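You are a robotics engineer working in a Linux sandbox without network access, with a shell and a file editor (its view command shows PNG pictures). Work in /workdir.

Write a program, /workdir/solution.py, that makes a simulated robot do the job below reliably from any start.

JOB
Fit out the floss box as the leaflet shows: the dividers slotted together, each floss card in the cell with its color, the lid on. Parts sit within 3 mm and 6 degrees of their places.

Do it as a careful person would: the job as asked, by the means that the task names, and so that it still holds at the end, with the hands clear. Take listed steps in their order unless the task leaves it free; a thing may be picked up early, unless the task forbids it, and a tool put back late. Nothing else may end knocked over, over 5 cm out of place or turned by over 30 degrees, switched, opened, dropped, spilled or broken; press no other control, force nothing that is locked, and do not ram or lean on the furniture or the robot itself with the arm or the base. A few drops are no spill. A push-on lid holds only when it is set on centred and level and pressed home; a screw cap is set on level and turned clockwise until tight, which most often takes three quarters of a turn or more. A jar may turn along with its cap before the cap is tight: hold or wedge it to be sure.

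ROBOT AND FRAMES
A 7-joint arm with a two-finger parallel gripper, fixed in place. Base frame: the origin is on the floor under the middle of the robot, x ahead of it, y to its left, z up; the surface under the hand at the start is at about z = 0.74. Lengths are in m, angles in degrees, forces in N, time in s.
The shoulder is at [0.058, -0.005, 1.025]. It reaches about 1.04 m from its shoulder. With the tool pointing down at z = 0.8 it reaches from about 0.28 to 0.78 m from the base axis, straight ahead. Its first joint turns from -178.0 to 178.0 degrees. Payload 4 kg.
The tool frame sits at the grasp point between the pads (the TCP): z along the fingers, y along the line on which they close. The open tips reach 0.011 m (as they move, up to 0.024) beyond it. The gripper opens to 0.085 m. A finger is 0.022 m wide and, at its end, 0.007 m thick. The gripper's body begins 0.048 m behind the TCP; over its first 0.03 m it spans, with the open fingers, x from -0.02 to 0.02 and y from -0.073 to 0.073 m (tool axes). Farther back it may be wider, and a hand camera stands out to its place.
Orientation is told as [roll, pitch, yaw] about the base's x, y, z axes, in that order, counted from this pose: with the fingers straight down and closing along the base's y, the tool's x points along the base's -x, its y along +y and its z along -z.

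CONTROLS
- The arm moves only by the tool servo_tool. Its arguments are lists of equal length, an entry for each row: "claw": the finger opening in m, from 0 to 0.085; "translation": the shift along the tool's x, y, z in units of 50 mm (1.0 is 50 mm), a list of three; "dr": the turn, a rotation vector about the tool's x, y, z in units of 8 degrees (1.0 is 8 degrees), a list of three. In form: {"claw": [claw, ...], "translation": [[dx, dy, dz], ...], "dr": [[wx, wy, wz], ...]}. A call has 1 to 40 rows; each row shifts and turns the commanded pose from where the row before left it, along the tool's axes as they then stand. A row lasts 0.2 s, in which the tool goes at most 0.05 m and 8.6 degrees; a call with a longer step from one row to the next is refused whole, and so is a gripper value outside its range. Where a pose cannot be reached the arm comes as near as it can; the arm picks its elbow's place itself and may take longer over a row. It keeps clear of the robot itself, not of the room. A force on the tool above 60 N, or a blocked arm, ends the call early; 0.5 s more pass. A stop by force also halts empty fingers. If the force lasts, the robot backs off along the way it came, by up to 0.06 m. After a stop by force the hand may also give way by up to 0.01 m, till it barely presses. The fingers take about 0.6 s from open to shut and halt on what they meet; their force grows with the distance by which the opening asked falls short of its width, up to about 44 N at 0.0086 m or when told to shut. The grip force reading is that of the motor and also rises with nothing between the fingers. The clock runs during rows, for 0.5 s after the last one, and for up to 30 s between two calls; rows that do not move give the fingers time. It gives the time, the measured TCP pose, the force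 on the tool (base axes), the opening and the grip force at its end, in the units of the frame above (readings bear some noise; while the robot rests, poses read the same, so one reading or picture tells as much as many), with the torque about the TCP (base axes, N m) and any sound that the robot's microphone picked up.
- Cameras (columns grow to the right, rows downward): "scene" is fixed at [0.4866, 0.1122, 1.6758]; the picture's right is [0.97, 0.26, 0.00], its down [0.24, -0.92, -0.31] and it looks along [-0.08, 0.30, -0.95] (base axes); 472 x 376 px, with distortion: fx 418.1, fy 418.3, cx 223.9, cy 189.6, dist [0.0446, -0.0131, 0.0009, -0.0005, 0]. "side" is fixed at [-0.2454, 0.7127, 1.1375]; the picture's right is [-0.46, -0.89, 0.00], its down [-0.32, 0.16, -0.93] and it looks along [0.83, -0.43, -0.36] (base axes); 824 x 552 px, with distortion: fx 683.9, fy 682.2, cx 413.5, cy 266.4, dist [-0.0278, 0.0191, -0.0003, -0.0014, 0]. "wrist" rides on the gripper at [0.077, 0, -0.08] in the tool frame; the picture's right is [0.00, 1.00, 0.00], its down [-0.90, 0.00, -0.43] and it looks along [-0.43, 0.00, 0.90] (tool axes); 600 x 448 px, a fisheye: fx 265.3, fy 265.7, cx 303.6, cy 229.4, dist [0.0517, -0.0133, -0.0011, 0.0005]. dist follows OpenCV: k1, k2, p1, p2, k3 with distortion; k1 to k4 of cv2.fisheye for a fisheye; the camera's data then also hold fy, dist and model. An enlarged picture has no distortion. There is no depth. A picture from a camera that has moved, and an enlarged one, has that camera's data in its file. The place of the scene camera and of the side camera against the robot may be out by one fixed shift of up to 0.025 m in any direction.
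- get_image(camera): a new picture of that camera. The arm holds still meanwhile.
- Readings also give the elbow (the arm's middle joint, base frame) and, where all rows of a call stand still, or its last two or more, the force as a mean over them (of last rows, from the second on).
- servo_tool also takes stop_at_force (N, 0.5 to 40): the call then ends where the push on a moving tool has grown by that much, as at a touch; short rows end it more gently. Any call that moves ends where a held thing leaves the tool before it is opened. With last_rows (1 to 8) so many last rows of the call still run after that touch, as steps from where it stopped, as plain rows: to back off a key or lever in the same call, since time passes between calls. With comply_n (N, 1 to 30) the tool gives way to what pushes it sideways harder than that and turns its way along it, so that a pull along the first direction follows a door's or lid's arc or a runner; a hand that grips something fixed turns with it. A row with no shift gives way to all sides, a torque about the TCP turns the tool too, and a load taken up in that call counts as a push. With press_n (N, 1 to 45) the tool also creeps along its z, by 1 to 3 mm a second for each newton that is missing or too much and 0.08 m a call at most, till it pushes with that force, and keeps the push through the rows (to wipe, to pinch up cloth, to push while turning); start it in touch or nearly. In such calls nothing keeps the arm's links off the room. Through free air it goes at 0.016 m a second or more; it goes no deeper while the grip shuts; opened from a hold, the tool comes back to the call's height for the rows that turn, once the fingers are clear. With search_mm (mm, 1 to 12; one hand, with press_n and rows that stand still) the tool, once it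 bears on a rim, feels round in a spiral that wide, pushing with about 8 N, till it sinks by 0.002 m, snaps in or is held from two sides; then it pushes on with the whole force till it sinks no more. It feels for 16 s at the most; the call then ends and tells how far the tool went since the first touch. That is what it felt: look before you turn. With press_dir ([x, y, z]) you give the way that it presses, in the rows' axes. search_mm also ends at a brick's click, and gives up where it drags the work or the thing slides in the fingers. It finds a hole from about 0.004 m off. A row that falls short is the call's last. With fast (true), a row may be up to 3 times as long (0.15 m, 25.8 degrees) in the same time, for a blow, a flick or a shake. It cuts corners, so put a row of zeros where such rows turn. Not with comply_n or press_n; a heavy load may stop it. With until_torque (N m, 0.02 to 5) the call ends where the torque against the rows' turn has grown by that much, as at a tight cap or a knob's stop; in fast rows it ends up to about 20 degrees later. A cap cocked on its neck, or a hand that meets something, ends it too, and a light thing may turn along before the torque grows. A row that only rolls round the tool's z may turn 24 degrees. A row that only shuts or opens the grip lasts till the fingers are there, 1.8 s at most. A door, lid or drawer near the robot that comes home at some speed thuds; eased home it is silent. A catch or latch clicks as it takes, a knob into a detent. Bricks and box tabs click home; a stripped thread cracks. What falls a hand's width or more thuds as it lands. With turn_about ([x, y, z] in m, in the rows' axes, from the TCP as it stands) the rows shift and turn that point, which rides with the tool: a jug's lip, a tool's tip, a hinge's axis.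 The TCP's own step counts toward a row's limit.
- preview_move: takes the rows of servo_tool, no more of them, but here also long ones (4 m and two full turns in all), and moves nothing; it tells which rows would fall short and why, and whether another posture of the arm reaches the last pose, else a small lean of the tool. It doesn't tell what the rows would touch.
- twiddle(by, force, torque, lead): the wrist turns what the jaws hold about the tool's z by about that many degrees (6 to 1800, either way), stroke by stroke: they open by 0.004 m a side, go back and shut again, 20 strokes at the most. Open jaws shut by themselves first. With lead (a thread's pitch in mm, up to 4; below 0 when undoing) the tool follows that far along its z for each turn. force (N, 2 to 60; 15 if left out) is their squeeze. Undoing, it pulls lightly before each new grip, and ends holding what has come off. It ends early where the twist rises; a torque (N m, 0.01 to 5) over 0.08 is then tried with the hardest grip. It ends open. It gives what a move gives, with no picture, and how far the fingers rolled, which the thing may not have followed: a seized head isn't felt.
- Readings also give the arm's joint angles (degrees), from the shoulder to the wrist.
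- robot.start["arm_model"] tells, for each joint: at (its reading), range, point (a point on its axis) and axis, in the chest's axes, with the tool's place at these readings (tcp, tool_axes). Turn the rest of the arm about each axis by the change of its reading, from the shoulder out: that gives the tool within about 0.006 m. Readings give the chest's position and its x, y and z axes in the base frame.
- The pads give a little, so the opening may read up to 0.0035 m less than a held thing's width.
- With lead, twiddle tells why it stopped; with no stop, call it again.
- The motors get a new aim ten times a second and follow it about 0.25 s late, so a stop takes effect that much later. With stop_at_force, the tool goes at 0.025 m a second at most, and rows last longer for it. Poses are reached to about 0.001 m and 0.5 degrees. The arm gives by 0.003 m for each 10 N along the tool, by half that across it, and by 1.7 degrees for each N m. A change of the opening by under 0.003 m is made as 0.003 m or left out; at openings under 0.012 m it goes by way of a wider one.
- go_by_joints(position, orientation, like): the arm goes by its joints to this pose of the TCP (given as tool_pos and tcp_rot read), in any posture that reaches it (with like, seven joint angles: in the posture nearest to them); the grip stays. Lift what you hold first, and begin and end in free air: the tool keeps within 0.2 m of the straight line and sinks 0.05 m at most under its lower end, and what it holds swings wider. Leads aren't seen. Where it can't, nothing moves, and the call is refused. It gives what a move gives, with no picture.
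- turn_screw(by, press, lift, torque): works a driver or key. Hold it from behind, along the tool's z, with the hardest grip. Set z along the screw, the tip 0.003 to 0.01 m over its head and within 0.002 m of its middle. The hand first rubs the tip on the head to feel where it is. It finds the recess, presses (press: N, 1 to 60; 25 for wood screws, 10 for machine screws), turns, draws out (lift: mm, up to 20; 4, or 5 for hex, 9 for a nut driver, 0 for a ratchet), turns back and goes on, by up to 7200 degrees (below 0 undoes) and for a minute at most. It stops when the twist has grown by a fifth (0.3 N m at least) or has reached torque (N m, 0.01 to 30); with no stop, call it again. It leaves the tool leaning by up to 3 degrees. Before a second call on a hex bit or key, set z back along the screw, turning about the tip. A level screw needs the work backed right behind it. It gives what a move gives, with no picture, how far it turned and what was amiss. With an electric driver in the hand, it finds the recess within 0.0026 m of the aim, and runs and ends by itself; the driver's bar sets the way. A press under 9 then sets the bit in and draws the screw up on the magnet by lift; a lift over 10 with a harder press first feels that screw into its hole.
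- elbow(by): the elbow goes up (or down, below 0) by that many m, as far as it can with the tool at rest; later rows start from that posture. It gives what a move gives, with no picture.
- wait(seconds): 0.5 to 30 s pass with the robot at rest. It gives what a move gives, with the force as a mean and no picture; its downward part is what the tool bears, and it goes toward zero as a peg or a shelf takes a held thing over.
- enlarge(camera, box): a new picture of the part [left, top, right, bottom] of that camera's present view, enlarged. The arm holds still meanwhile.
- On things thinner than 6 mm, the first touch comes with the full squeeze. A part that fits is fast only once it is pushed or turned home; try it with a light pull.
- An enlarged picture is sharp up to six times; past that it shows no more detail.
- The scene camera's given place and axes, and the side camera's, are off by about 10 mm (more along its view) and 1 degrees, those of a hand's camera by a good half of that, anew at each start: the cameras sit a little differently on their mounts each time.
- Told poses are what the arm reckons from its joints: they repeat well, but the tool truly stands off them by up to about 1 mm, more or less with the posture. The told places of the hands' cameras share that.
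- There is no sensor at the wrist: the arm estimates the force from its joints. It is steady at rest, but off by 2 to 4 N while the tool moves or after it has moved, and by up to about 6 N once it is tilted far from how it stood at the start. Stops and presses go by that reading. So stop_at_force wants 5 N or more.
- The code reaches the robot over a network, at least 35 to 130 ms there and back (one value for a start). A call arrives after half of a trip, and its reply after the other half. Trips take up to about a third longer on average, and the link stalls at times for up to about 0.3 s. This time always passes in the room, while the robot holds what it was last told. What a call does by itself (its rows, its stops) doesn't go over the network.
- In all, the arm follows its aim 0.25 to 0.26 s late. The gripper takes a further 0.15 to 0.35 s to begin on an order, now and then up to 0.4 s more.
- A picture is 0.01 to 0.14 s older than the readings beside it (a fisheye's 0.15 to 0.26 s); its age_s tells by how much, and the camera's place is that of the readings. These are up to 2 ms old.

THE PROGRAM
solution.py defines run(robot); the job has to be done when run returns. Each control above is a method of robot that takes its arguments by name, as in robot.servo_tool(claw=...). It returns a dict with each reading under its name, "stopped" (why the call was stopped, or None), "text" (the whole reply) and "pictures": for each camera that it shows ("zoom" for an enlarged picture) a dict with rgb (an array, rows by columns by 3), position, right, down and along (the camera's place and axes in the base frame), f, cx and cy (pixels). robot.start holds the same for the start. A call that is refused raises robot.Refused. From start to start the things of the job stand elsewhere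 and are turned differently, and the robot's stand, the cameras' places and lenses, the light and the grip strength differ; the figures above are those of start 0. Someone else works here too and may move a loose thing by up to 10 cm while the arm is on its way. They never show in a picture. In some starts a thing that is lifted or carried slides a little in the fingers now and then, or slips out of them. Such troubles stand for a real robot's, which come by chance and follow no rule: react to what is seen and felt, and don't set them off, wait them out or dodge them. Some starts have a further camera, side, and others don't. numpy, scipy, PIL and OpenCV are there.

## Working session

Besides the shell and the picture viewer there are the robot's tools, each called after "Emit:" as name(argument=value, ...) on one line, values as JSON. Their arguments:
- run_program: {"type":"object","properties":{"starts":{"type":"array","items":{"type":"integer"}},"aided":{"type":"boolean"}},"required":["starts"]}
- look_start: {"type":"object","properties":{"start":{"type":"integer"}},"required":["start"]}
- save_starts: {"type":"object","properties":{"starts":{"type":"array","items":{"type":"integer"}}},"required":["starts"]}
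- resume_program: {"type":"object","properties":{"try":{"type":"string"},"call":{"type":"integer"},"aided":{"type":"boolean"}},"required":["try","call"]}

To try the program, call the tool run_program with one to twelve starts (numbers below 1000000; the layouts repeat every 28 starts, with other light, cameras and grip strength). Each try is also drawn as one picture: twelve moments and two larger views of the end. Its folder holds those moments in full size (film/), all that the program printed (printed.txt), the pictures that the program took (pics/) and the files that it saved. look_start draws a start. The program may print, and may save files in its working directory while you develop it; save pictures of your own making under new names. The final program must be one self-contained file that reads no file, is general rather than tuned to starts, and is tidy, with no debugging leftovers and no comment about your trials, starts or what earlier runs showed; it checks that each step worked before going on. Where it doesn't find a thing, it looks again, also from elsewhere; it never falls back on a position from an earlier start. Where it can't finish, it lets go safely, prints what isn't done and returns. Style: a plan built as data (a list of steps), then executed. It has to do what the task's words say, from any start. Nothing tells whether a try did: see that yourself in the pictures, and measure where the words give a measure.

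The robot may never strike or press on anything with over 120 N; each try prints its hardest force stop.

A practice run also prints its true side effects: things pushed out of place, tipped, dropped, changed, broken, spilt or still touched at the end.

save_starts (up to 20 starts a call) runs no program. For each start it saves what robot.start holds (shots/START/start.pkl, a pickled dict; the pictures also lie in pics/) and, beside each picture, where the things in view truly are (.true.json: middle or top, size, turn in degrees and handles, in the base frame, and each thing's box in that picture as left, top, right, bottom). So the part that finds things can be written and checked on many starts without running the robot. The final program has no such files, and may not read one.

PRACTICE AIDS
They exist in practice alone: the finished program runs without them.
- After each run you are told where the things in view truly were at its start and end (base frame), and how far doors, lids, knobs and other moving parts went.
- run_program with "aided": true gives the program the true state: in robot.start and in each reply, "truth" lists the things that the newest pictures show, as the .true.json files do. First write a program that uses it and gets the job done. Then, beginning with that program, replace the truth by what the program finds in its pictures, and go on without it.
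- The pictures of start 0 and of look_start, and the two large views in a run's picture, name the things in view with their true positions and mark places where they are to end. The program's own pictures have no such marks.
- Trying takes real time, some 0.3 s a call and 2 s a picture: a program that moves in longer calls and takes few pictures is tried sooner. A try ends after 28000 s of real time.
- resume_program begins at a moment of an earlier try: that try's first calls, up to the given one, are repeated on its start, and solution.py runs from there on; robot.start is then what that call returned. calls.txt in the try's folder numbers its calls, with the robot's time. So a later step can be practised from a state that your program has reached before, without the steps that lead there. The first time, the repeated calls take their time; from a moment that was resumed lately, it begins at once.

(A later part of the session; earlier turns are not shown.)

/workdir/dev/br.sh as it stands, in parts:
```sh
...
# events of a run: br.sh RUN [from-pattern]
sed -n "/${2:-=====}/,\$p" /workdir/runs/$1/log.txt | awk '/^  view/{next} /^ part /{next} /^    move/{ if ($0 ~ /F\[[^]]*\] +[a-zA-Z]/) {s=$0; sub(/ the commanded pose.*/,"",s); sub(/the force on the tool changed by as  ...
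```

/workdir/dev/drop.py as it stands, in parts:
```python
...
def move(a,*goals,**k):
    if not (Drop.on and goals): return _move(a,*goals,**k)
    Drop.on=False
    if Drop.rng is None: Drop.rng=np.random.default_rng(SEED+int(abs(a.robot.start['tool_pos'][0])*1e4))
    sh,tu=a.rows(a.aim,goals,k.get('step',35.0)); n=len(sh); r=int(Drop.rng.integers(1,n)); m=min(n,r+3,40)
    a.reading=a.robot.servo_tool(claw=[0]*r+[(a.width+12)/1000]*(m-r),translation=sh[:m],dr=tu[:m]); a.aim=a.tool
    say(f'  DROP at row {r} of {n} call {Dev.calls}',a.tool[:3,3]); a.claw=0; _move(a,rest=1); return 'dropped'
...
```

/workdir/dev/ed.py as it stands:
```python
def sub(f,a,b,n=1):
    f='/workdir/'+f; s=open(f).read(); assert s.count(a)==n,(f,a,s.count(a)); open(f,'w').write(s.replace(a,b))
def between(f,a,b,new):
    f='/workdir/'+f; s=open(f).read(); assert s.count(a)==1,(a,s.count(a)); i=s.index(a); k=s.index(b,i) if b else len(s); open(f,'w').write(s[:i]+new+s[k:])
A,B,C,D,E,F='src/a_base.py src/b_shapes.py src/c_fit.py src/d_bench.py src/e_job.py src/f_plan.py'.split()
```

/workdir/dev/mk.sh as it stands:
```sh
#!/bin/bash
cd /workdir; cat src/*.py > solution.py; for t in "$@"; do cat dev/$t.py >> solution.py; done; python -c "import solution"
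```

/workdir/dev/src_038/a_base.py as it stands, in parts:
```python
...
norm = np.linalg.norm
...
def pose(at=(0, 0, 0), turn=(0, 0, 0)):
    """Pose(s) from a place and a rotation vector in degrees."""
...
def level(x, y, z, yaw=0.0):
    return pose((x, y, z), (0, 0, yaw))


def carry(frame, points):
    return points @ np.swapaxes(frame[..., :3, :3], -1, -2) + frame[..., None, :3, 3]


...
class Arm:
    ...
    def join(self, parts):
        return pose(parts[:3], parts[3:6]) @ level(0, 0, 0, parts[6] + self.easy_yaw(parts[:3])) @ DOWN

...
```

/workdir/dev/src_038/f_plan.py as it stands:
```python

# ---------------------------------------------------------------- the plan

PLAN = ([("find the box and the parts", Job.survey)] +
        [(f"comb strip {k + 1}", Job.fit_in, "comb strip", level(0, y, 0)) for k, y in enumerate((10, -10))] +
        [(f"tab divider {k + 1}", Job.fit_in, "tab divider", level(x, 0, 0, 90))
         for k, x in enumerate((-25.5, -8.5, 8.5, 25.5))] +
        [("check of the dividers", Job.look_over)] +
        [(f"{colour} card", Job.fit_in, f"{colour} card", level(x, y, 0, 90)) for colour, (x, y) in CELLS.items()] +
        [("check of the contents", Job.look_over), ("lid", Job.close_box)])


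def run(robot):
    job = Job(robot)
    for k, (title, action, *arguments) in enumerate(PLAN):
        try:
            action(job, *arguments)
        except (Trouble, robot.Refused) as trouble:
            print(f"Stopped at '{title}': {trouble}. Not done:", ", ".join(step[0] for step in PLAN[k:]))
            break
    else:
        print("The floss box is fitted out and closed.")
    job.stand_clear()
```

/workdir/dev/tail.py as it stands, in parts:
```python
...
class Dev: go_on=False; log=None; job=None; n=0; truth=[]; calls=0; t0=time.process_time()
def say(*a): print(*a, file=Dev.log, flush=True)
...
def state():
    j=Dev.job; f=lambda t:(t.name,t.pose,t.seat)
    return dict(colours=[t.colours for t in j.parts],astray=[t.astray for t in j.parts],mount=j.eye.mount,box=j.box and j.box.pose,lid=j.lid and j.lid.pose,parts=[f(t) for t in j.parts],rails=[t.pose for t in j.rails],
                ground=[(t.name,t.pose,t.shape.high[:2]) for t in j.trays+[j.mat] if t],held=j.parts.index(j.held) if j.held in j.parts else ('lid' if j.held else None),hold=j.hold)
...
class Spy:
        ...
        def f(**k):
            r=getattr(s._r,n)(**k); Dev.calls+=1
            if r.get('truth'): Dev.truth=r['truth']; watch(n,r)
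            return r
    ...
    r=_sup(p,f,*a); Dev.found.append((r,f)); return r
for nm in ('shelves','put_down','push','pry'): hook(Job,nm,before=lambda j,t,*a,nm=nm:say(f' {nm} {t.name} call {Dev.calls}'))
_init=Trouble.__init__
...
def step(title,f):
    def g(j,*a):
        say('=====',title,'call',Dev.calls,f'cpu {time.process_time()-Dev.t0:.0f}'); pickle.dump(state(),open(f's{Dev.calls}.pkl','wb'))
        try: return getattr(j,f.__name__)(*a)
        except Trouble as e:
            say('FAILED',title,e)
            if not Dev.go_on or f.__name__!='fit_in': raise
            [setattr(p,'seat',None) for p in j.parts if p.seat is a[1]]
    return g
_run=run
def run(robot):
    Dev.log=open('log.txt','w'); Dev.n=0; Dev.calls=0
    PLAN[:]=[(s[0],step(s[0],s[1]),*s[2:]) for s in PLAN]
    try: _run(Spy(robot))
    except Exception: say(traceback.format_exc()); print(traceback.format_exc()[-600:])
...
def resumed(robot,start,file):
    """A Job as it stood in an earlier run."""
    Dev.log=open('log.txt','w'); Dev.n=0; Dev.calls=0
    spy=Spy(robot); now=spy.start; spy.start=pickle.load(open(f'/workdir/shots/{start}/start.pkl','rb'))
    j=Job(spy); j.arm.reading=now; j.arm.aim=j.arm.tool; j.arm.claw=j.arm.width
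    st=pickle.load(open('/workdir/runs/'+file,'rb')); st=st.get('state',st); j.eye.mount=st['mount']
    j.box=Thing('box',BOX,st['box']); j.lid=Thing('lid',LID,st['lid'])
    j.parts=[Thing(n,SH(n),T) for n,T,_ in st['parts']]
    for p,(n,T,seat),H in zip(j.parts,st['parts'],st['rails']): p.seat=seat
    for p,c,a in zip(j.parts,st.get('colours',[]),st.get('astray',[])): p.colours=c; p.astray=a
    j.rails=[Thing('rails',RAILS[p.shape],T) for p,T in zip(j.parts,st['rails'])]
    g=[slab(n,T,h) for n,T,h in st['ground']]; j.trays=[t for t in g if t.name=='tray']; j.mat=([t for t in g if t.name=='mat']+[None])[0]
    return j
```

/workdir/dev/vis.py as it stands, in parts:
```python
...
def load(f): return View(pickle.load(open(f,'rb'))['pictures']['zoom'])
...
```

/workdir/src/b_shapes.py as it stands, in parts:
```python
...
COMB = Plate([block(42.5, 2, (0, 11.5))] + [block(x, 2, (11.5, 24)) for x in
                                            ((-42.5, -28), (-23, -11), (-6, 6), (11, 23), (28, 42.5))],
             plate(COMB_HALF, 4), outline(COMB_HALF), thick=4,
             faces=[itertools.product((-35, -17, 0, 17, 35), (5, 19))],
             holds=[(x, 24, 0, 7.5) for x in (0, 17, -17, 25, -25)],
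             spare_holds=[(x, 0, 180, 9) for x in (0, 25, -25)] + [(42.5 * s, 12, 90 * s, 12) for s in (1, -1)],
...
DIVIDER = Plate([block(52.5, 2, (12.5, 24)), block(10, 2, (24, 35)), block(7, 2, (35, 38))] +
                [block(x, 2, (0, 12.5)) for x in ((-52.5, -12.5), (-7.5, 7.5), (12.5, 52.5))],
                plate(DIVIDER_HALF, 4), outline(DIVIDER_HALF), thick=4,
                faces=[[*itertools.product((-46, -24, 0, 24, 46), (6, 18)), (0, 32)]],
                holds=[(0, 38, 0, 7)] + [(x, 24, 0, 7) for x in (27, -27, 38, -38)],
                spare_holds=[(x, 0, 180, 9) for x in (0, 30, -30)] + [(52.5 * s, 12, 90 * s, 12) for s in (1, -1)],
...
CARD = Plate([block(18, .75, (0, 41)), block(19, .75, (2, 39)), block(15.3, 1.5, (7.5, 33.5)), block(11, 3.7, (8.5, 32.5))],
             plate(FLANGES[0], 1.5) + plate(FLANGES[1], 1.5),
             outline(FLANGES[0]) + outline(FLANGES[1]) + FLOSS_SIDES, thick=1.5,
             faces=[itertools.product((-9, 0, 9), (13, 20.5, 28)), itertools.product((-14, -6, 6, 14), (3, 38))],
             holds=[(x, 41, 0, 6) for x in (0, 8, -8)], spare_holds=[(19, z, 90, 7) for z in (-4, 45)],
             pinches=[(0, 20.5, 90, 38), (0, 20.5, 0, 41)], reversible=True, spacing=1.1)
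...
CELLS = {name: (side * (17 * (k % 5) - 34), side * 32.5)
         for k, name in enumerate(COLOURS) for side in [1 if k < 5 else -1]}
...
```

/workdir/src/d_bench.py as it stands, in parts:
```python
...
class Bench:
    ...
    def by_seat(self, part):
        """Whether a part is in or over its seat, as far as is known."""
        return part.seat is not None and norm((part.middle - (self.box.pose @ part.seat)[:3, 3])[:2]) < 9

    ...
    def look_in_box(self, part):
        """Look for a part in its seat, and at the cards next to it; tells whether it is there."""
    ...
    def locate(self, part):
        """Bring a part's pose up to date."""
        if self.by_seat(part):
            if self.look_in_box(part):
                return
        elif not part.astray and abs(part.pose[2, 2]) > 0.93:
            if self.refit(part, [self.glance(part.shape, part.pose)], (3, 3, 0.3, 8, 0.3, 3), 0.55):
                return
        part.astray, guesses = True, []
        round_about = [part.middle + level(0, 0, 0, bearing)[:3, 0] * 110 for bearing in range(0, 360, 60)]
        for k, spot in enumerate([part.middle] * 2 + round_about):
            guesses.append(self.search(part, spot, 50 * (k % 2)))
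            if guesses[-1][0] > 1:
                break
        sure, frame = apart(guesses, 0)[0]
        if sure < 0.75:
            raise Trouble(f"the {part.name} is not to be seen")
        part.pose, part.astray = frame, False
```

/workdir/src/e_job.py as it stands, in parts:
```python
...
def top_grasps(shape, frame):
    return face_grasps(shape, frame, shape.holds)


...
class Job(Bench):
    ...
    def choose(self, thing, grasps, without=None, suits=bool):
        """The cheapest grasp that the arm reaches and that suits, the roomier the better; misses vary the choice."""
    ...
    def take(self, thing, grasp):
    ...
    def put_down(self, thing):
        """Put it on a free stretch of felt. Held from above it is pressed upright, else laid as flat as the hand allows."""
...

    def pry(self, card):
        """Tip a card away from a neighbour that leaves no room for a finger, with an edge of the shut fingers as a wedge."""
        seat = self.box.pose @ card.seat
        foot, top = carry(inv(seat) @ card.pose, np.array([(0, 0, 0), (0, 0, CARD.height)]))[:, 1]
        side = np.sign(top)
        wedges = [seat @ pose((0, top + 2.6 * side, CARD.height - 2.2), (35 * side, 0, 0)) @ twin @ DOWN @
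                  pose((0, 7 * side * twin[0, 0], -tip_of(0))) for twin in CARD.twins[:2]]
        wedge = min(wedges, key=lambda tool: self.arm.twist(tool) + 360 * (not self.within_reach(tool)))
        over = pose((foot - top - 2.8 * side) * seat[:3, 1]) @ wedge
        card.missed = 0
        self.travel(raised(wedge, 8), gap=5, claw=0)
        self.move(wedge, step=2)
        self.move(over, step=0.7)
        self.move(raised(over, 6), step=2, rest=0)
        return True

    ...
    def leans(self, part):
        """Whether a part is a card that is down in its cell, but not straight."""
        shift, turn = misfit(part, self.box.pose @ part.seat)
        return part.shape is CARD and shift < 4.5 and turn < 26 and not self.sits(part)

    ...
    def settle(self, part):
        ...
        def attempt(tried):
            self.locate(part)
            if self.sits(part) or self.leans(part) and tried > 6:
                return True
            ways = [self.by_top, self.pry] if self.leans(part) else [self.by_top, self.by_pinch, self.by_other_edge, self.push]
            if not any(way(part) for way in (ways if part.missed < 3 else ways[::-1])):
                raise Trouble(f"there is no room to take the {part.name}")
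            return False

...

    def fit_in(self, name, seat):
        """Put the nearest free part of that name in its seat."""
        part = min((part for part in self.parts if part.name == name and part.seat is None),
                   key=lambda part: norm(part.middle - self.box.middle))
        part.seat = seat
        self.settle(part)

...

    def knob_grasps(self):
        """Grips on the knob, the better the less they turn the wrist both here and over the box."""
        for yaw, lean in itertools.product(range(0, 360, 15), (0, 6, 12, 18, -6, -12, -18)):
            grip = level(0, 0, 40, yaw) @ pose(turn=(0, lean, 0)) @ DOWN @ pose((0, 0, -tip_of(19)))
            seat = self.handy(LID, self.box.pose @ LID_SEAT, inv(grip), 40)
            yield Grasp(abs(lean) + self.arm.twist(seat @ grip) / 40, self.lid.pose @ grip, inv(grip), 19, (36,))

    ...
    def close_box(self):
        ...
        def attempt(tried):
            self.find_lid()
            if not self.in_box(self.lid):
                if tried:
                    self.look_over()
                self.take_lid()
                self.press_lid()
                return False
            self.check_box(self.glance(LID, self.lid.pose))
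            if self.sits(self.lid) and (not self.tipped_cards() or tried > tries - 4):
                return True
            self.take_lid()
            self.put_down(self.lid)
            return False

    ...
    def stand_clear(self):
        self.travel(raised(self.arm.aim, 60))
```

```bash
cd /workdir; cp -r src dev/src_043; cat > dev/w3.py <<'E'
exec(open('/workdir/dev/ed.py').read())
open('/workdir/'+F,'w').write('''

# ---------------------------------------------------------------- the plan

CARDS = [(f"{colour} card", level(x, y, 0, 90)) for colour, (x, y) in CELLS.items()]
LEAFLET = {"comb strips": [("comb strip", level(0, y, 0)) for y in (10, -10)],
           "tab dividers": [("tab divider", level(x, 0, 0, 90)) for x in (-25.5, -8.5, 8.5, 25.5)],
           "first row of cards": CARDS[:5],
           "second row of cards": CARDS[5:]}
PLAN = ([("find the box and the parts", Job.survey)] +
        [(title, Job.fit_in, seats) for title, seats in LEAFLET.items()] +
        [("lid", Job.close_box)])


def run(robot):
    job = Job(robot)
    for k, (title, action, *arguments) in enumerate(PLAN):
        try:
            action(job, *arguments)
        except (Trouble, robot.Refused) as trouble:
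            print(f"Stopped at '{title}': {trouble}. Not done:", ", ".join(step[0] for step in PLAN[k:]))
            break
    else:
        print("The floss box is fitted out and closed.")
    job.stand_clear()
''')
between(E,'    def fit_in(self, name, seat):','    def knob_grasps','''    def fit_in(self, seats):
        """Fill the seats, each with the nearest free part of its name; the far seats first, to carry nothing over the rest."""
        def free(name):
            return [part for part in self.parts if part.name == name and part.seat is None]

        source = np.mean([part.middle for name, _ in seats for part in free(name)], 0) - self.box.middle
        for name, seat in sorted(seats, key=lambda entry: source @ (self.box.pose @ entry[1])[:3, 3]):
            part = min(free(name), key=lambda part: norm(part.middle - self.box.middle))
            part.seat = seat
            self.settle(part)
        self.look_over(part.shape)

    def look_over(self, *shapes):
        """Go through the parts of those shapes in the box till none of them needs setting straight."""
        for _ in range(8):
            if all([self.settle(part) for part in self.parts if part.seat is not None and part.shape in shapes]):
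                return

''')
sub(E,'''                if tried:
                    self.look_over()
''','''                self.look_over(COMB, DIVIDER, *[CARD] * bool(tried))
''')
sub(E,'''    def pry(self, card):''','''    def make_room(self, part):
        """Take a part of its kind that stands in the way out of the box; it goes back in when the box is looked over."""
        own = carry(part.pose, part.shape.corners)
        near = [(cdist(own, carry(other.pose, other.shape.corners)).min(), k) for k, other in enumerate(self.parts)
                if other is not part and other.shape is part.shape and self.by_seat(other)]
        for other in (self.parts[k] for distance, k in sorted(near) if distance < 30):
            self.locate(other)
            grasp = self.choose(other, top_grasps(other.shape, other.pose))
            if grasp:
                self.take(other, grasp)
                self.put_down(other)
                part.astray = True
                return True
        return False

    def pry(self, card):''')
sub(E,'''            ways = [self.by_top, self.pry] if self.leans(part) else [self.by_top, self.by_pinch, self.by_other_edge, self.push]
''','''            ways = ([self.by_top, self.pry] if self.leans(part) else
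                    [self.by_top, self.by_pinch, self.by_other_edge, self.make_room, self.push])
''')
sub(D,'''        if self.by_seat(part):
            if self.look_in_box(part):
                return
''','''        if self.by_seat(part):
            in_doubt = part.astray or part.missed
            if self.look_in_box(part) and not (in_doubt and abs(part.pose[2, 2]) < 0.97):
                return
''')
T='dev/tail.py'
sub(T,"for nm in ('shelves','put_down','push','pry')","for nm in ('shelves','put_down','push','pry','make_room')")
sub(T,'''            if not Dev.go_on or f.__name__!='fit_in': raise
            [setattr(p,'seat',None) for p in j.parts if p.seat is a[1]]
    return g
''','''            raise
    return g
_settle=Job.settle
def settle(j,p):
    if not j.by_seat(p): say('===',p.name,'call',Dev.calls,f'cpu {time.process_time()-Dev.t0:.0f}'); pickle.dump(state(),open(f's{Dev.calls}.pkl','wb'))
    try: return _settle(j,p)
    except Trouble as e:
        if not Dev.go_on: raise
        say('FAILED',p.name,e); p.seat=None; return True
Job.settle=settle
''')
E
python dev/w3.py; dev/mk.sh tail
```

```text
(no output)
```

Emit:
run_program(starts=[11,12,16,21], aided=true)

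```text
start 11: the program ran to its end; ended at 19 s after 18 calls; force stops 0; side effects: none; picture: runs/044_start11/film.png
truly, at the start (base frame, m): floss box middle [0.607, 0.409, 0.758], turned -25.0 degrees; comb strip middle [0.725, 0.109, 0.762], turned 45.0 degrees; comb strip middle [0.755, 0.08, 0.762], turned 45.0 degrees; tab divider middle [0.605, 0.229, 0.769], turned -45.0 degrees; tab divider middle [0.635, 0.2, 0.769], turned -45.0 degrees; tab divider middle [0.664, 0.17, 0.769], turned -45.0 degrees; tab divider middle [0.694, 0.14, 0.769], turned -45.0 degrees; floss card middle [0.443, 0.568, 0.77], turned -45.0 degrees; floss card middle [0.343, 0.534, 0.77], turned -45.0 degrees; floss card middle [0.508, 0.503, 0.77], turned -45.0 degrees; floss card middle [0.378, 0.633, 0.77], turned -45.0 degrees; floss card middle [0.408, 0.468, 0.77], turned -45.0 degrees; floss card middle [0.376, 0.501, 0.77], turned -45.0 degrees; floss card middle [0.476, 0.536, 0.77], turned -45.0 degrees; floss card middle [0.441, 0.436, 0.77], turned -45.0 degrees; floss card middle [0.41, 0.601, 0.77], turned -45.0 degrees
truly, at the end (base frame, m): floss box middle [0.607, 0.409, 0.758], turned -25.0 degrees; comb strip middle [0.725, 0.109, 0.762], turned 45.0 degrees; comb strip middle [0.755, 0.08, 0.762], turned 45.0 degrees; tab divider middle [0.605, 0.229, 0.769], turned -45.0 degrees; tab divider middle [0.635, 0.2, 0.769], turned -45.0 degrees; tab divider middle [0.664, 0.17, 0.769], turned -45.0 degrees; tab divider middle [0.694, 0.14, 0.769], turned -45.0 degrees; floss card middle [0.443, 0.568, 0.77], turned -45.0 degrees; floss card middle [0.343, 0.534, 0.77], turned -45.0 degrees; floss card middle [0.508, 0.503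, 0.77], turned -45.0 degrees; floss card middle [0.378, 0.633, 0.77], turned -45.0 degrees; floss card middle [0.408, 0.468, 0.77], turned -45.0 degrees; floss card middle [0.376, 0.501, 0.77], turned -45.0 degrees; floss card middle [0.476, 0.536, 0.77], turned -45.0 degrees; floss card middle [0.441, 0.436, 0.77], turned -45.0 degrees; floss card middle [0.41, 0.601, 0.77], turned -45.0 degrees
Stopped at 'find the box and the parts': the arm stopped: it fell short. Not done: find the box and the parts, comb strips, tab dividers, first row of cards, second row of cards, lid
^^^^^^
  File "solution.py", line 1660, in run
    job.stand_clear()
    ~~~~~~~~~~~~~~~^^
  File "solution.py", line 1635, in stand_clear
    self.travel(raised(self.arm.aim, 60))
    ~~~~~~~~~~~^^^^^^^^^^^^^^^^^^^^^^^^^^
  File "solution.py", line 924, in travel
    self.move(*lift, *[ends[1]] * (2 if ends[1][2, 3] > goal[2, 3] + 0.5 else 0), goal, claw=claw)
    ~~~~~~~~~^^^^^^^^^^^^^^^^^^^^^^^^^^^^^^^^^^^^^^^^^^^^^^^^^^^^^^^^^^^^^^^^^^^^^^^^^^^^^^^^^^^^^
  File "solution.py", line 890, in move
    raise Trouble(f"the arm stopped: {stop}")
<run_path>.Trouble: the arm stopped: it fell short

start 12: the program ran to its end; ended at 1024 s after 632 calls; force stops 0; side effects: none; picture: runs/044_start12/film.png
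truly, at the start (base frame, m): floss box middle [0.413, 0.441, 0.758], turned 148.0 degrees; comb strip middle [0.584, 0.18, 0.762], turned 45.0 degrees; comb strip middle [0.613, 0.15, 0.762], turned 45.0 degrees; tab divider middle [0.464, 0.3, 0.769], turned -45.0 degrees; tab divider middle [0.493, 0.27, 0.769], turned -45.0 degrees; tab divider middle [0.523, 0.241, 0.769], turned -45.0 degrees; tab divider middle [0.553, 0.211, 0.769], turned -45.0 degrees; floss card middle [0.302, 0.639, 0.77], turned -45.0 degrees; floss card middle [0.202, 0.604, 0.77], turned -45.0 degrees; floss card middle [0.367, 0.574, 0.77], turned -45.0 degrees; floss card middle [0.237, 0.704, 0.77], turned -45.0 degrees; floss card middle [0.267, 0.539, 0.77], turned -45.0 degrees; floss card middle [0.234, 0.572, 0.77], turned -45.0 degrees; floss card middle [0.334, 0.606, 0.77], turned -45.0 degrees; floss card middle [0.299, 0.507, 0.77], turned -45.0 degrees; floss card middle [0.269, 0.671, 0.77], turned -45.0 degrees
truly, at the end (base frame, m): floss box middle [0.414, 0.441, 0.758], turned 149.0 degrees; comb strip middle [0.42, 0.45, 0.76], turned -32.0 degrees; comb strip middle [0.409, 0.433, 0.76], turned -32.0 degrees; tab divider middle [0.393, 0.454, 0.767], turned -31.0 degrees; tab divider middle [0.407, 0.446, 0.767], turned -32.0 degrees; tab divider middle [0.422, 0.437, 0.768], turned -31.0 degrees; tab divider middle [0.436, 0.427, 0.767], turned -32.0 degrees; floss card middle [0.427, 0.396, 0.769], turned -31.0 degrees; floss card middle [0.412, 0.405, 0.769], turned -31.0 degrees; floss card middle [0.398, 0.414, 0.769], turned -31.0 degrees; floss card middle [0.382, 0.421, 0.769], turned -31.0 degrees; floss card middle [0.369, 0.431, 0.769], turned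 -31.0 degrees; floss card middle [0.461, 0.451, 0.769], turned -31.0 degrees; floss card middle [0.444, 0.461, 0.769], turned -31.0 degrees; floss card middle [0.431, 0.469, 0.769], turned -31.0 degrees; floss card middle [0.417, 0.478, 0.769], turned -31.0 degrees
The floss box is fitted out and closed.

start 16: the program ran to its end; ended at 3019 s after 1472 calls; force stops 0; side effects: none; picture: runs/044_start16/film.png
truly, at the start (base frame, m): floss box middle [0.503, 0.435, 0.758], turned 52.0 degrees; comb strip middle [0.613, 0.13, 0.762], turned 45.0 degrees; comb strip middle [0.643, 0.1, 0.762], turned 45.0 degrees; tab divider middle [0.494, 0.251, 0.769], turned -45.0 degrees; tab divider middle [0.523, 0.221, 0.769], turned -45.0 degrees; tab divider middle [0.553, 0.191, 0.769], turned -45.0 degrees; tab divider middle [0.582, 0.161, 0.769], turned -45.0 degrees; floss card middle [0.337, 0.604, 0.77], turned -45.0 degrees; floss card middle [0.237, 0.569, 0.77], turned -45.0 degrees; floss card middle [0.402, 0.538, 0.77], turned -45.0 degrees; floss card middle [0.272, 0.669, 0.77], turned -45.0 degrees; floss card middle [0.302, 0.504, 0.77], turned -45.0 degrees; floss card middle [0.27, 0.536, 0.77], turned -45.0 degrees; floss card middle [0.369, 0.571, 0.77], turned -45.0 degrees; floss card middle [0.335, 0.471, 0.77], turned -45.0 degrees; floss card middle [0.304, 0.636, 0.77], turned -45.0 degrees
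truly, at the end (base frame, m): floss box middle [0.503, 0.434, 0.758], turned 52.0 degrees; comb strip middle [0.495, 0.44, 0.76], turned 52.0 degrees; comb strip middle [0.51, 0.427, 0.76], turned 52.0 degrees; tab divider middle [0.518, 0.454, 0.767], turned -128.0 degrees; tab divider middle [0.508, 0.441, 0.767], turned -130.0 degrees; tab divider middle [0.498, 0.427, 0.767], turned -128.0 degrees; tab divider middle [0.487, 0.414, 0.767], turned -129.0 degrees; floss card middle [0.457, 0.427, 0.769], turned -128.0 degrees; floss card middle [0.467, 0.441, 0.769], turned -128.0 degrees; floss card middle [0.476, 0.454, 0.769], turned -128.0 degrees; floss card middle [0.488, 0.469, 0.769], turned -128.0 degrees; floss card middle [0.498, 0.48, 0.769], turned -128.0 degrees; floss card middle [0.507, 0.387, 0.769], turned -129.0 degrees; floss card middle [0.517, 0.4, 0.769], turned -129.0 degrees; floss card middle [0.528, 0.413, 0.769], turned -128.0 degrees; floss card middle [0.538, 0.426, 0.769], turned -128.0 degrees
The floss box is fitted out and closed.

start 21: the program ran to its end; ended at 1612 s after 734 calls; force stops 0; side effects: none; picture: runs/044_start21/film.png
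truly, at the start (base frame, m): floss box middle [0.536, 0.327, 0.758], turned -70.0 degrees; comb strip middle [0.654, 0.039, 0.762], turned 45.0 degrees; comb strip middle [0.684, 0.009, 0.762], turned 45.0 degrees; tab divider middle [0.534, 0.159, 0.769], turned -45.0 degrees; tab divider middle [0.564, 0.129, 0.769], turned -45.0 degrees; tab divider middle [0.594, 0.099, 0.769], turned -45.0 degrees; tab divider middle [0.623, 0.07, 0.769], turned -45.0 degrees; floss card middle [0.372, 0.497, 0.77], turned -45.0 degrees; floss card middle [0.273, 0.463, 0.77], turned -45.0 degrees; floss card middle [0.437, 0.432, 0.77], turned -45.0 degrees; floss card middle [0.307, 0.563, 0.77], turned -45.0 degrees; floss card middle [0.338, 0.398, 0.77], turned -45.0 degrees; floss card middle [0.305, 0.43, 0.77], turned -45.0 degrees; floss card middle [0.405, 0.465, 0.77], turned -45.0 degrees; floss card middle [0.37, 0.365, 0.77], turned -45.0 degrees; floss card middle [0.34, 0.53, 0.77], turned -45.0 degrees
truly, at the end (base frame, m): floss box middle [0.535, 0.326, 0.758], turned -70.0 degrees; comb strip middle [0.526, 0.322, 0.76], turned 110.0 degrees; comb strip middle [0.545, 0.329, 0.76], turned 110.0 degrees; tab divider middle [0.527, 0.35, 0.767], turned -70.0 degrees; tab divider middle [0.532, 0.334, 0.767], turned -70.0 degrees; tab divider middle [0.538, 0.318, 0.767], turned -70.0 degrees; tab divider middle [0.544, 0.302, 0.767], turned -70.0 degrees; floss card middle [0.554, 0.37, 0.769], turned -70.0 degrees; floss card middle [0.56, 0.354, 0.769], turned -70.0 degrees; floss card middle [0.566, 0.337, 0.769], turned -70.0 degrees; floss card middle [0.572, 0.323, 0.769], turned -70.0 degrees; floss card middle [0.578, 0.306, 0.769], turned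 -70.0 degrees; floss card middle [0.493, 0.346, 0.769], turned -70.0 degrees; floss card middle [0.5, 0.331, 0.769], turned -70.0 degrees; floss card middle [0.505, 0.315, 0.769], turned -69.0 degrees; floss card middle [0.51, 0.298, 0.769], turned -69.0 degrees
The floss box is fitted out and closed.
```

```bash
cd /workdir; cut -c1-260 runs/044_start11/log.txt | tail -32; for r in 12 16 21; do echo "#### $r"; grep -E '^(TROUBLE|=====|FAILED|END)' runs/044_start$r/log.txt | cut -c1-90 | uniq -c | head -40; done
```

```text
    move c10 t11.5 [ 440.2   93.7 1062.4] [   5.5   -8.6    0.  -113.8] e[   5.8 -172.3   62.2] w85.1 j[ 64 118 175] F[-0.8, 0.4, 2.1] it fell short 
TROUBLE the arm stopped: it fell short
    move c11 t12.3 [ 440.2   93.7 1062.4] [   5.5   -8.6    0.  -113.8] e w85.1 j[ 64 118 175] F[-0.6, 0.2, 2.2]  
    move c12 t13.7 [ 435.8   93.4 1073.4] [   5.4   -8.6    0.  -114.4] e[-2.   1.2 -4.7] w85.1 j[ 62 118 175] F[-0.4, 0.6, 1.5] it fell short 
    move c13 t14.5 [ 434.7   95.3 1072.4] [   5.5   -9.1    0.  -114.2] e[   0.3 -170.7   72.2] w85.1 j[ 63 118 175] F[0.3, 1.1, 1.2] it fell short 
    move c14 t15.3 [ 434.7   96.3 1071.4] [   5.6   -9.     0.  -113.8] e[   0.3 -169.7   71.2] w85.1 j[ 63 118 175] F[-0.1, 1.1, 1.6] it fell short 
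TROUBLE the arm stopped: it fell short
    move c15 t16.1 [ 434.7   96.3 1071.5] [   5.6   -9.     0.  -113.8] e w85.1 j[ 63 118 175] F[-0.1, 1.0, 1.6]  
    move c16 t17.7 [ 430.8   95.5 1083.2] [   5.5   -9.1    0.  -114.3] e[-1.4  0.8 -3.9] w85.1 j[ 61 118 175] F[-0.2, 1.3, 1.1] it fell short 
TROUBLE the arm stopped: it fell short
FAILED find the box and the parts the arm stopped: it fell short
    move c17 t18.5 [ 428.4   97.  1092.2] [   5.5   -9.5    0.  -115. ] e[ -2.4   1.5 -51. ] w85.1 j[ 61 118 175] F[-0.6, 1.4, 1.8] it fell short 
    move c18 t19.4 [ 427.5   97.4 1096.5] [   5.5   -9.5    0.  -115.1] e[ -3.3   1.9 -46.7] w85.1 j[ 61 118 175] F[0.2, 0.7, 2.2] it fell short 
TROUBLE the arm stopped: it fell short
Traceback (most recent call last):
  File "solution.py", line 1771, in run
    try: _run(Spy(robot))
         ~~~~^^^^^^^^^^^^
  File "solution.py", line 1660, in run
    job.stand_clear()
    ~~~~~~~~~~~~~~~^^
  File "solution.py", line 1635, in stand_clear
    self.travel(raised(self.arm.aim, 60))
    ~~~~~~~~~~~^^^^^^^^^^^^^^^^^^^^^^^^^^
  File "solution.py", line 924, in travel
    self.move(*lift, *[ends[1]] * (2 if ends[1][2, 3] > goal[2, 3] + 0.5 else 0), goal, claw=claw)
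    ~~~~~~~~~^^^^^^^^^^^^^^^^^^^^^^^^^^^^^^^^^^^^^^^^^^^^^^^^^^^^^^^^^^^^^^^^^^^^^^^^^^^^^^^^^^^^^
  File "solution.py", line 890, in move
    raise Trouble(f"the arm stopped: {stop}")
<run_path>.Trouble: the arm stopped: it fell short

END cpu 0
#### 12
      1 ===== find the box and the parts call 0 cpu 0
      1 ===== comb strips call 28 cpu 10
      6 TROUBLE the comb strip does not go in
      1 ===== tab dividers call 234 cpu 128
      1 ===== first row of cards call 306 cpu 134
      1 ===== second row of cards call 403 cpu 142
      1 ===== lid call 575 cpu 173
      1 END cpu 181
#### 16
      1 ===== find the box and the parts call 0 cpu 0
      1 ===== comb strips call 29 cpu 10
      1 ===== tab dividers call 65 cpu 14
      1 ===== first row of cards call 137 cpu 20
      1 ===== second row of cards call 290 cpu 43
     56 TROUBLE the arm stopped: it fell short
      1 ===== lid call 1001 cpu 760
     20 TROUBLE the arm stopped: it fell short
      1 TROUBLE the lid has slid in the fingers
      1 END cpu 1033
#### 21
      1 ===== find the box and the parts call 0 cpu 0
      1 ===== comb strips call 28 cpu 10
      1 ===== tab dividers call 64 cpu 13
      1 ===== first row of cards call 136 cpu 19
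      6 TROUBLE the fingers missed the yellow card
      1 ===== second row of cards call 513 cpu 412
      1 TROUBLE the grey card slipped out
      1 ===== lid call 677 cpu 518
      1 END cpu 526
```

```bash
cd /workdir; head -12 runs/044_start11/log.txt | cut -c1-200; python - <<'E'
import pickle,numpy as np
np.set_printoptions(precision=1,suppress=True,linewidth=200)
for s in range(40):
    d=pickle.load(open(f'/workdir/shots/{s}/start.pkl','rb')); print(s,np.round(d['joint angles']).astype(int),d['tool_pos'],round(d['tcp_rot'][2])) if s<28 else None
print(d['arm_model']['range'])
E
echo; grep -n -m3 -B12 'TROUBLE the arm' runs/044_start16/log.txt | cut -c1-190 | head -40
```

```text
===== find the box and the parts call 0 cpu 0
    move c1 t3.0 [ 449.8   89.5 1038.6] [   5.4   -7.6    0.  -113.8] e[  15.4 -176.5   38.4] w85.1 j[ 66 117 175] F[-0.2, -0.3, 2.5] it fell short 
    move c2 t3.8 [ 449.9   90.4 1039.1] [   5.4   -7.5    0.  -113.5] e[  15.5 -175.6   38.9] w85.1 j[ 66 117 176] F[0.2, -0.3, 2.0] it fell short 
TROUBLE the arm stopped: it fell short
    move c3 t4.6 [ 449.9   90.3 1038.9] [   5.4   -7.5    0.  -113.5] e w85.1 j[ 66 117 176] F[0.3, -0.3, 2.1]  
    move c4 t6.1 [ 445.2   90.4 1053.7] [   5.3   -7.7    0.  -114.2] e[-2.6  1.5 -1.2] w85.1 j[ 64 118 175] F[0.7, 1.0, 0.7] it fell short 
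    move c5 t7.0 [ 445.3   90.4 1053.5] [   5.3   -7.7    0.  -114.2] e[  10.9 -175.6   53.3] w85.1 j[ 64 118 175] F[0.7, 0.8, 0.9] it fell short 
    move c6 t7.8 [ 444.1   90.8 1053.4] [   5.3   -8.2    0.  -114.2] e[   9.7 -175.2   53.2] w85.1 j[ 64 118 175] F[-0.7, 0.2, 1.7] it fell short 
TROUBLE the arm stopped: it fell short
    move c7 t8.5 [ 444.1   90.6 1053.3] [   5.3   -8.1    0.  -114.3] e w85.1 j[ 64 118 175] F[-0.3, 0.3, 1.6]  
    move c8 t9.9 [ 441.3   91.  1064.4] [   5.4   -8.1    0.  -114.3] e[-0.5  1.7 -4.8] w85.1 j[ 64 118 175] F[0.6, 0.1, 1.1] it fell short 
    move c9 t10.8 [ 440.2   92.7 1063.1] [   5.4   -8.6    0.  -114.1] e[   5.8 -173.3   62.9] w85.1 j[ 64 118 175] F[-0.4, 0.9, 1.7] it fell short 
0 [-24  36 -54  80  29  79 149] [0.5397, 0.0598, 1.005] 0
1 [-34  22 -64  82  20  88 151] [0.4547, 0.0665, 1.0947] 0
2 [ 64  14   0  98   0  68 115] [0.2258, 0.3559, 1.0032] 0
3 [91 26  0 83  0 72 89] [0.0507, 0.4812, 0.9942] 0
4 [ 35  17  -8  95   3  68 136] [0.3696, 0.2744, 0.9992] 0
5 [  1  19 -35  95  12  69 142] [0.4214, 0.1837, 1.0012] 0
6 [ 68  16   0  89   0  75 112] [0.2154, 0.3919, 1.0383] 0
7 [  4  26 -35  87  15  72 139] [0.4627, 0.2087, 1.0009] 0
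8 [ -5  18 -41 100  13  67 140] [0.4002, 0.1758, 0.9947] 0
9 [90 19  2 80 -1 82 93] [0.0741, 0.4469, 1.0678] 0
10 [ 25  26 -15  72   7  83 141] [0.4676, 0.2767, 1.0536] 0
11 [125 -43  81  91  43  96 137] [0.4597, -0.0114, 1.0616] 0
12 [ 23  18 -19  94   6  69 137] [0.3889, 0.2503, 1.007] 0
13 [ 27  25 -14  69   6  86 140] [0.457, 0.2839, 1.0752] 0
14 [ 34  18 -10  86   3  76 136] [0.3846, 0.2876, 1.0366] 0
15 [ 78  18  -1  95   0  67 101] [0.1396, 0.4081, 0.9942] 0
16 [91 21 -1 80  0 79 87] [0.0405, 0.4578, 1.0473] 0
17 [ 74  19   0  86   0  75 106] [0.1825, 0.4219, 1.0332] 0
18 [91  9  0 92  0 80 89] [0.0512, 0.3735, 1.0742] 0
19 [ -7  30 -45  68  21  90 146] [0.5221, 0.15, 1.0816] 0
20 [ 18  29 -22  80  11  73 140] [0.4795, 0.2558, 0.9958] 0
21 [ 80  20   0  83   0  78 100] [0.1383, 0.441, 1.0454] 0
22 [ 54  18   2  79  -1  83 128] [0.3279, 0.353, 1.0769] 0
23 [83 17  0 94  0 68 97] [0.1109, 0.4141, 1.0011] 0
24 [ 92  10 -12  88   2  81  76] [-0.0183, 0.3759, 1.0831] 0
25 [87 26  3 79 -1 75 96] [0.0987, 0.4887, 1.0118] 0
26 [-35  33 -66  80  30  86 151] [0.5121, 0.0164, 1.0508] 0
27 [ 57  16   1  93   0  71 124] [0.2872, 0.345, 1.0181] 0
[[-175.0, 175.0], [-126.0, 126.0], [-175.0, 175.0], [2.0, 145.0], [-175.0, 175.0], [-117.0, 117.0], [-175.0, 175.0]]

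865-  read pink card v111 True q0.70 [-0.  -0.7  0.1] [-8.2 -0.   0. ] ERR[-0.6  0.1  0.1] ty-128.0 tt8
866-  read purple card v111 True q0.71 [ 0.  -1.4  0.1] [-9.8 -0.1  1. ] ERR[0.1 2.4 0. ] ty-128.0 tt4
867- settled purple card False [2.1 9.9]
868-    move c509 t953.9 [519.5 424.  836.7] [ -0.2   0.    0.  -81.2] e[-0.3  0.  -0.1] w85.2 j[-14  67 -73] F[1.5, 1.7, -1.3]  
869-  view 112 call 510
870-  refit box v[112] q0.64 True [503.7 434.1 748.7] y51.6 t0.0 d[ 0.3 -0.2 -0. ][-0.  0.  0.] ERR[-0.3  0.1  0.2] ty52.0 tt0
871-  read purple card v112 True q0.73 [-0.  -1.4  0.1] [-9.8  0.   0. ] ERR[0.4 2.6 0. ] ty-128.0 tt4
872-  read grey card v112 True q0.52 [-0.  0.  0.] [0. 0. 0.] ERR[-0.4 -0.4  0.2] ty-128.0 tt0
873-  read pink card v112 True q0.68 [ 0.  -0.7  0.1] [-8.2  0.  -0. ] ERR[-0.3  0.2  0.1] ty-128.0 tt8
874- pry pink card call 510
875-    move c511 t961.4 [524.  416.5 833.6] [-15.9  12.3   0.  -80.6] e[-5.2  2.5 14.7] w0.0 j[-36 117 -80] F[1.4, -0.3, -0.3] it fell short 
876-    move c512 t962.4 [523.1 415.1 833.3] [-16.   12.4   0.  -80.5] e[-6.1  1.1 14.4] w0.0 j[-35 116 -79] F[1.4, 0.9, -1.0] it fell short 
877:TROUBLE the arm stopped: it fell short
878-    move c513 t963.6 [523.  414.9 833.3] [-16.   12.4   0.  -80.5] e w8.0 j[-35 116 -79] F[0.7, 0.8, -1.7]  
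879-    move c514 t964.8 [523.5 416.4 840.8] [-15.9  12.2   0.  -80.6] e[-3.  -3.1 -7.5] w8.0 j[-35 118 -80] F[0.8, 0.1, -1.9] it fell short 
880-    move c515 t967.0 [519.3 423.9 836.8] [  0.    0.    0.  -81.4] e[-0.8 -0.2 -0. ] w84.8 j[-37  72 -60] F[1.4, 1.0, -0.5]  
881-  view 113 call 516
882-  refit box v[113] q0.63 True [503.7 434.1 748.7] y51.6 t0.0 d[-0.  0. -0.][-0. -0. -0.] ERR[-0.3  0.1  0.2] ty52.0 tt0
883-  read purple card v113 True q0.74 [-0.  -1.4  0.1] [-9.8 -0.  -0. ] ERR[0.4 2.6 0. ] ty-128.0 tt4
884-  read grey card v113 True q0.55 [-0.  0.  0.] [ 0.  0. -0.] ERR[-0.4 -0.4  0.2] ty-128.0 tt0
885-  read pink card v113 True q0.68 [-0.  -0.7  0.1] [-8.2 -0.  -0. ] ERR[-0.3  0.2  0.1] ty-128.0 tt8
886- pry pink card call 516
887-    move c517 t974.5 [524.  416.4 832.8] [-15.7  12.6   0.  -80.6] e[-5.2  2.4 13.9] w0.0 j[-39 117 -80] F[1.3, 2.4, 0.0] it fell short 
888-    move c518 t975.5 [523.7 416.  833.2] [-15.7  12.6   0.  -80.6] e[-5.5  2.  14.3] w0.0 j[-39 116 -79] F[1.2, 2.1, -0.1] it fell short 
889:TROUBLE the arm stopped: it fell short
890-    move c519 t976.7 [523.3 416.4 833.4] [-15.7  12.6   0.  -80.8] e w8.0 j[-39 116 -79] F[0.8, 1.9, -1.6]  
891-    move c520 t978.1 [523.2 417.1 841.9] [-15.5  12.4   0.  -80.7] e[-3.9 -3.2 -6.3] w8.0 j[-39 118 -80] F[0.4, 0.0, -1.4] it fell short 
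892-    move c521 t980.3 [519.2 424.1 837.2] [ -0.    0.3   0.  -81.5] e[-0.9 -0.   0.4] w85.2 j[-40  74 -59] F[1.0, 1.3, -1.1]  
893-  view 114 call 522
894-  refit box v[114] q0.65 True [503.6 434.  748.7] y51.5 t0.0 d[-0.1  0.  -0. ][-0.  -0.  -0.1] ERR[-0.4  0.   0.2] ty52.0 tt0
895-  read purple card v114 True q0.76 [-0.  -1.4  0.1] [-9.8 -0.   0. ] ERR[0.3 2.5 0. ] ty-128.0 tt4
896-  read grey card v114 True q0.55 [0. 0. 0.] [0. 0. 0.] ERR[-0.5 -0.5  0.2] ty-128.0 tt0
897-  read pink card v114 True q0.70 [ 0.  -0.7  0.1] [-8.2 -0.   0. ] ERR[-0.4  0.1  0.1] ty-128.0 tt8
898- pry pink card call 522
899-    move c523 t987.2 [524.3 416.9 834. ] [-15.6  12.5   0.  -80.8] e[-4.8  3.  15.1] w0.0 j[-38 117 -80] F[-0.4, 0.1, -1.3] it fell short 
900-    move c524 t988.0 [522.4 415.7 832.7] [-15.9  12.7   0.  -80.9] e[-6.7  1.8 13.8] w0.0 j[-38 118 -80] F[0.6, 1.1, -1.0] it fell short 
901:TROUBLE the arm stopped: it fell short
```

```bash
cd /workdir; sed -n '/===== first row/,/call 510/p' runs/044_start16/log.txt | grep -E '^(===|TROUBLE| take| pry| put| push| make| shelves| search|  TILT)' | sed 's/ scoop False//; s/servo_tool //' | cut -c1-150 | tail -110
```

```text
===== first row of cards call 137 cpu 20
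=== teal card call 137 cpu 20
 take teal card w1.5 lean 0 cost 1 claw 16
=== green card call 158 cpu 21
 take green card w1.5 lean 0 cost 1 claw 16
  TILT c170 gre -2.5/4
  TILT c171 gre -0.9/0
  TILT c172 gre +2.5/10
 pry green card call 175
  TILT c178 gre -1.7/2
 take green card w1.5 lean 2 cost 9 claw 6.5
  TILT c186 gre -2.5/5
  TILT c188 gre +0.5/3
  TILT c189 gre +1.9/1
  TILT c191 gre -0.9/6
  TILT c192 gre +0.5/0
=== yellow card call 196 cpu 29
 take yellow card w1.5 lean 0 cost 0 claw 16
  TILT c208 yel -1.1/3
  TILT c209 yel +0.3/0
  TILT c210 yel +1.1/3
  TILT c211 yel +1.7/5
  TILT c213 yel +0.3/1
  TILT c214 yel -2.5/6
 take yellow card w1.5 lean 6 cost 3 claw 12
  TILT c222 yel +0.3/0
  TILT c223 yel +2.5/4
  TILT c224 yel -0.3/1
=== orange card call 228 cpu 31
 take orange card w1.5 lean 0 cost 1 claw 16
  TILT c240 ora +0.9/3
  TILT c243 ora +0.1/1
  TILT c244 ora +0.9/3
  TILT c245 ora +0.1/1
  TILT c246 ora +2.3/7
 take orange card w1.5 lean 6 cost 58 claw 10 scoop True
  TILT c253 ora +0.1/2
  TILT c256 ora -1.3/0
=== red card call 263 cpu 40
 take red card w1.5 lean 0 cost 1 claw 16
  TILT c275 red -2.1/4
  TILT c276 red +0.1/1
===== second row of cards call 290 cpu 43
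=== blue card call 290 cpu 43
 take blue card w1.5 lean 0 cost 1 claw 16
=== purple card call 309 cpu 45
 take purple card w1.5 lean 0 cost 1 claw 16
  TILT c321 pur +1.7/4
  TILT c322 pur +0.3/0
  TILT c323 pur +1.7/4
 take purple card w1.5 lean 20 cost 73 claw 6.5
  TILT c331 pur -1.8/2
  TILT c333 pur +1.0/9
  TILT c334 pur -1.8/0
  TILT c336 pur +2.4/12
 pry purple card call 339
 pry purple card call 347
 pry purple card call 355
  TILT c358 pur -2.7/2
  TILT c359 pur +2.3/12
 pry purple card call 363
  TILT c366 pur -2.6/1
  TILT c367 pur +2.4/12
 pry purple card call 371
  TILT c374 pur -2.7/0
  TILT c375 pur +2.3/12
=== pink card call 379 cpu 85
 take pink card w1.5 lean 0 cost 1 claw 16
  TILT c395 pin +1.7/2
=== grey card call 398 cpu 86
 take grey card w1.5 lean 0 cost 1 claw 16
  TILT c410 pin +0.3/0
=== black card call 415 cpu 87
 take black card w1.5 lean 0 cost 1 claw 16
 pry purple card call 446
 pry purple card call 454
  TILT c457 pur -2.6/2
  TILT c458 pur +2.4/12
 pry purple card call 462
  TILT c465 pur -4.0/3
 take purple card w1.5 lean 12 cost 66 claw 10 scoop True
  TILT c473 pur +1.0/10
  TILT c474 pur -1.2/4
  TILT c477 pur +0.3/7
  TILT c480 pur -1.1/4
  TILT c481 pur +1.7/13
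 pry purple card call 484
 pry purple card call 492
 pry purple card call 500
  TILT c503 pur -4.5/3 pin -2.3/8
```

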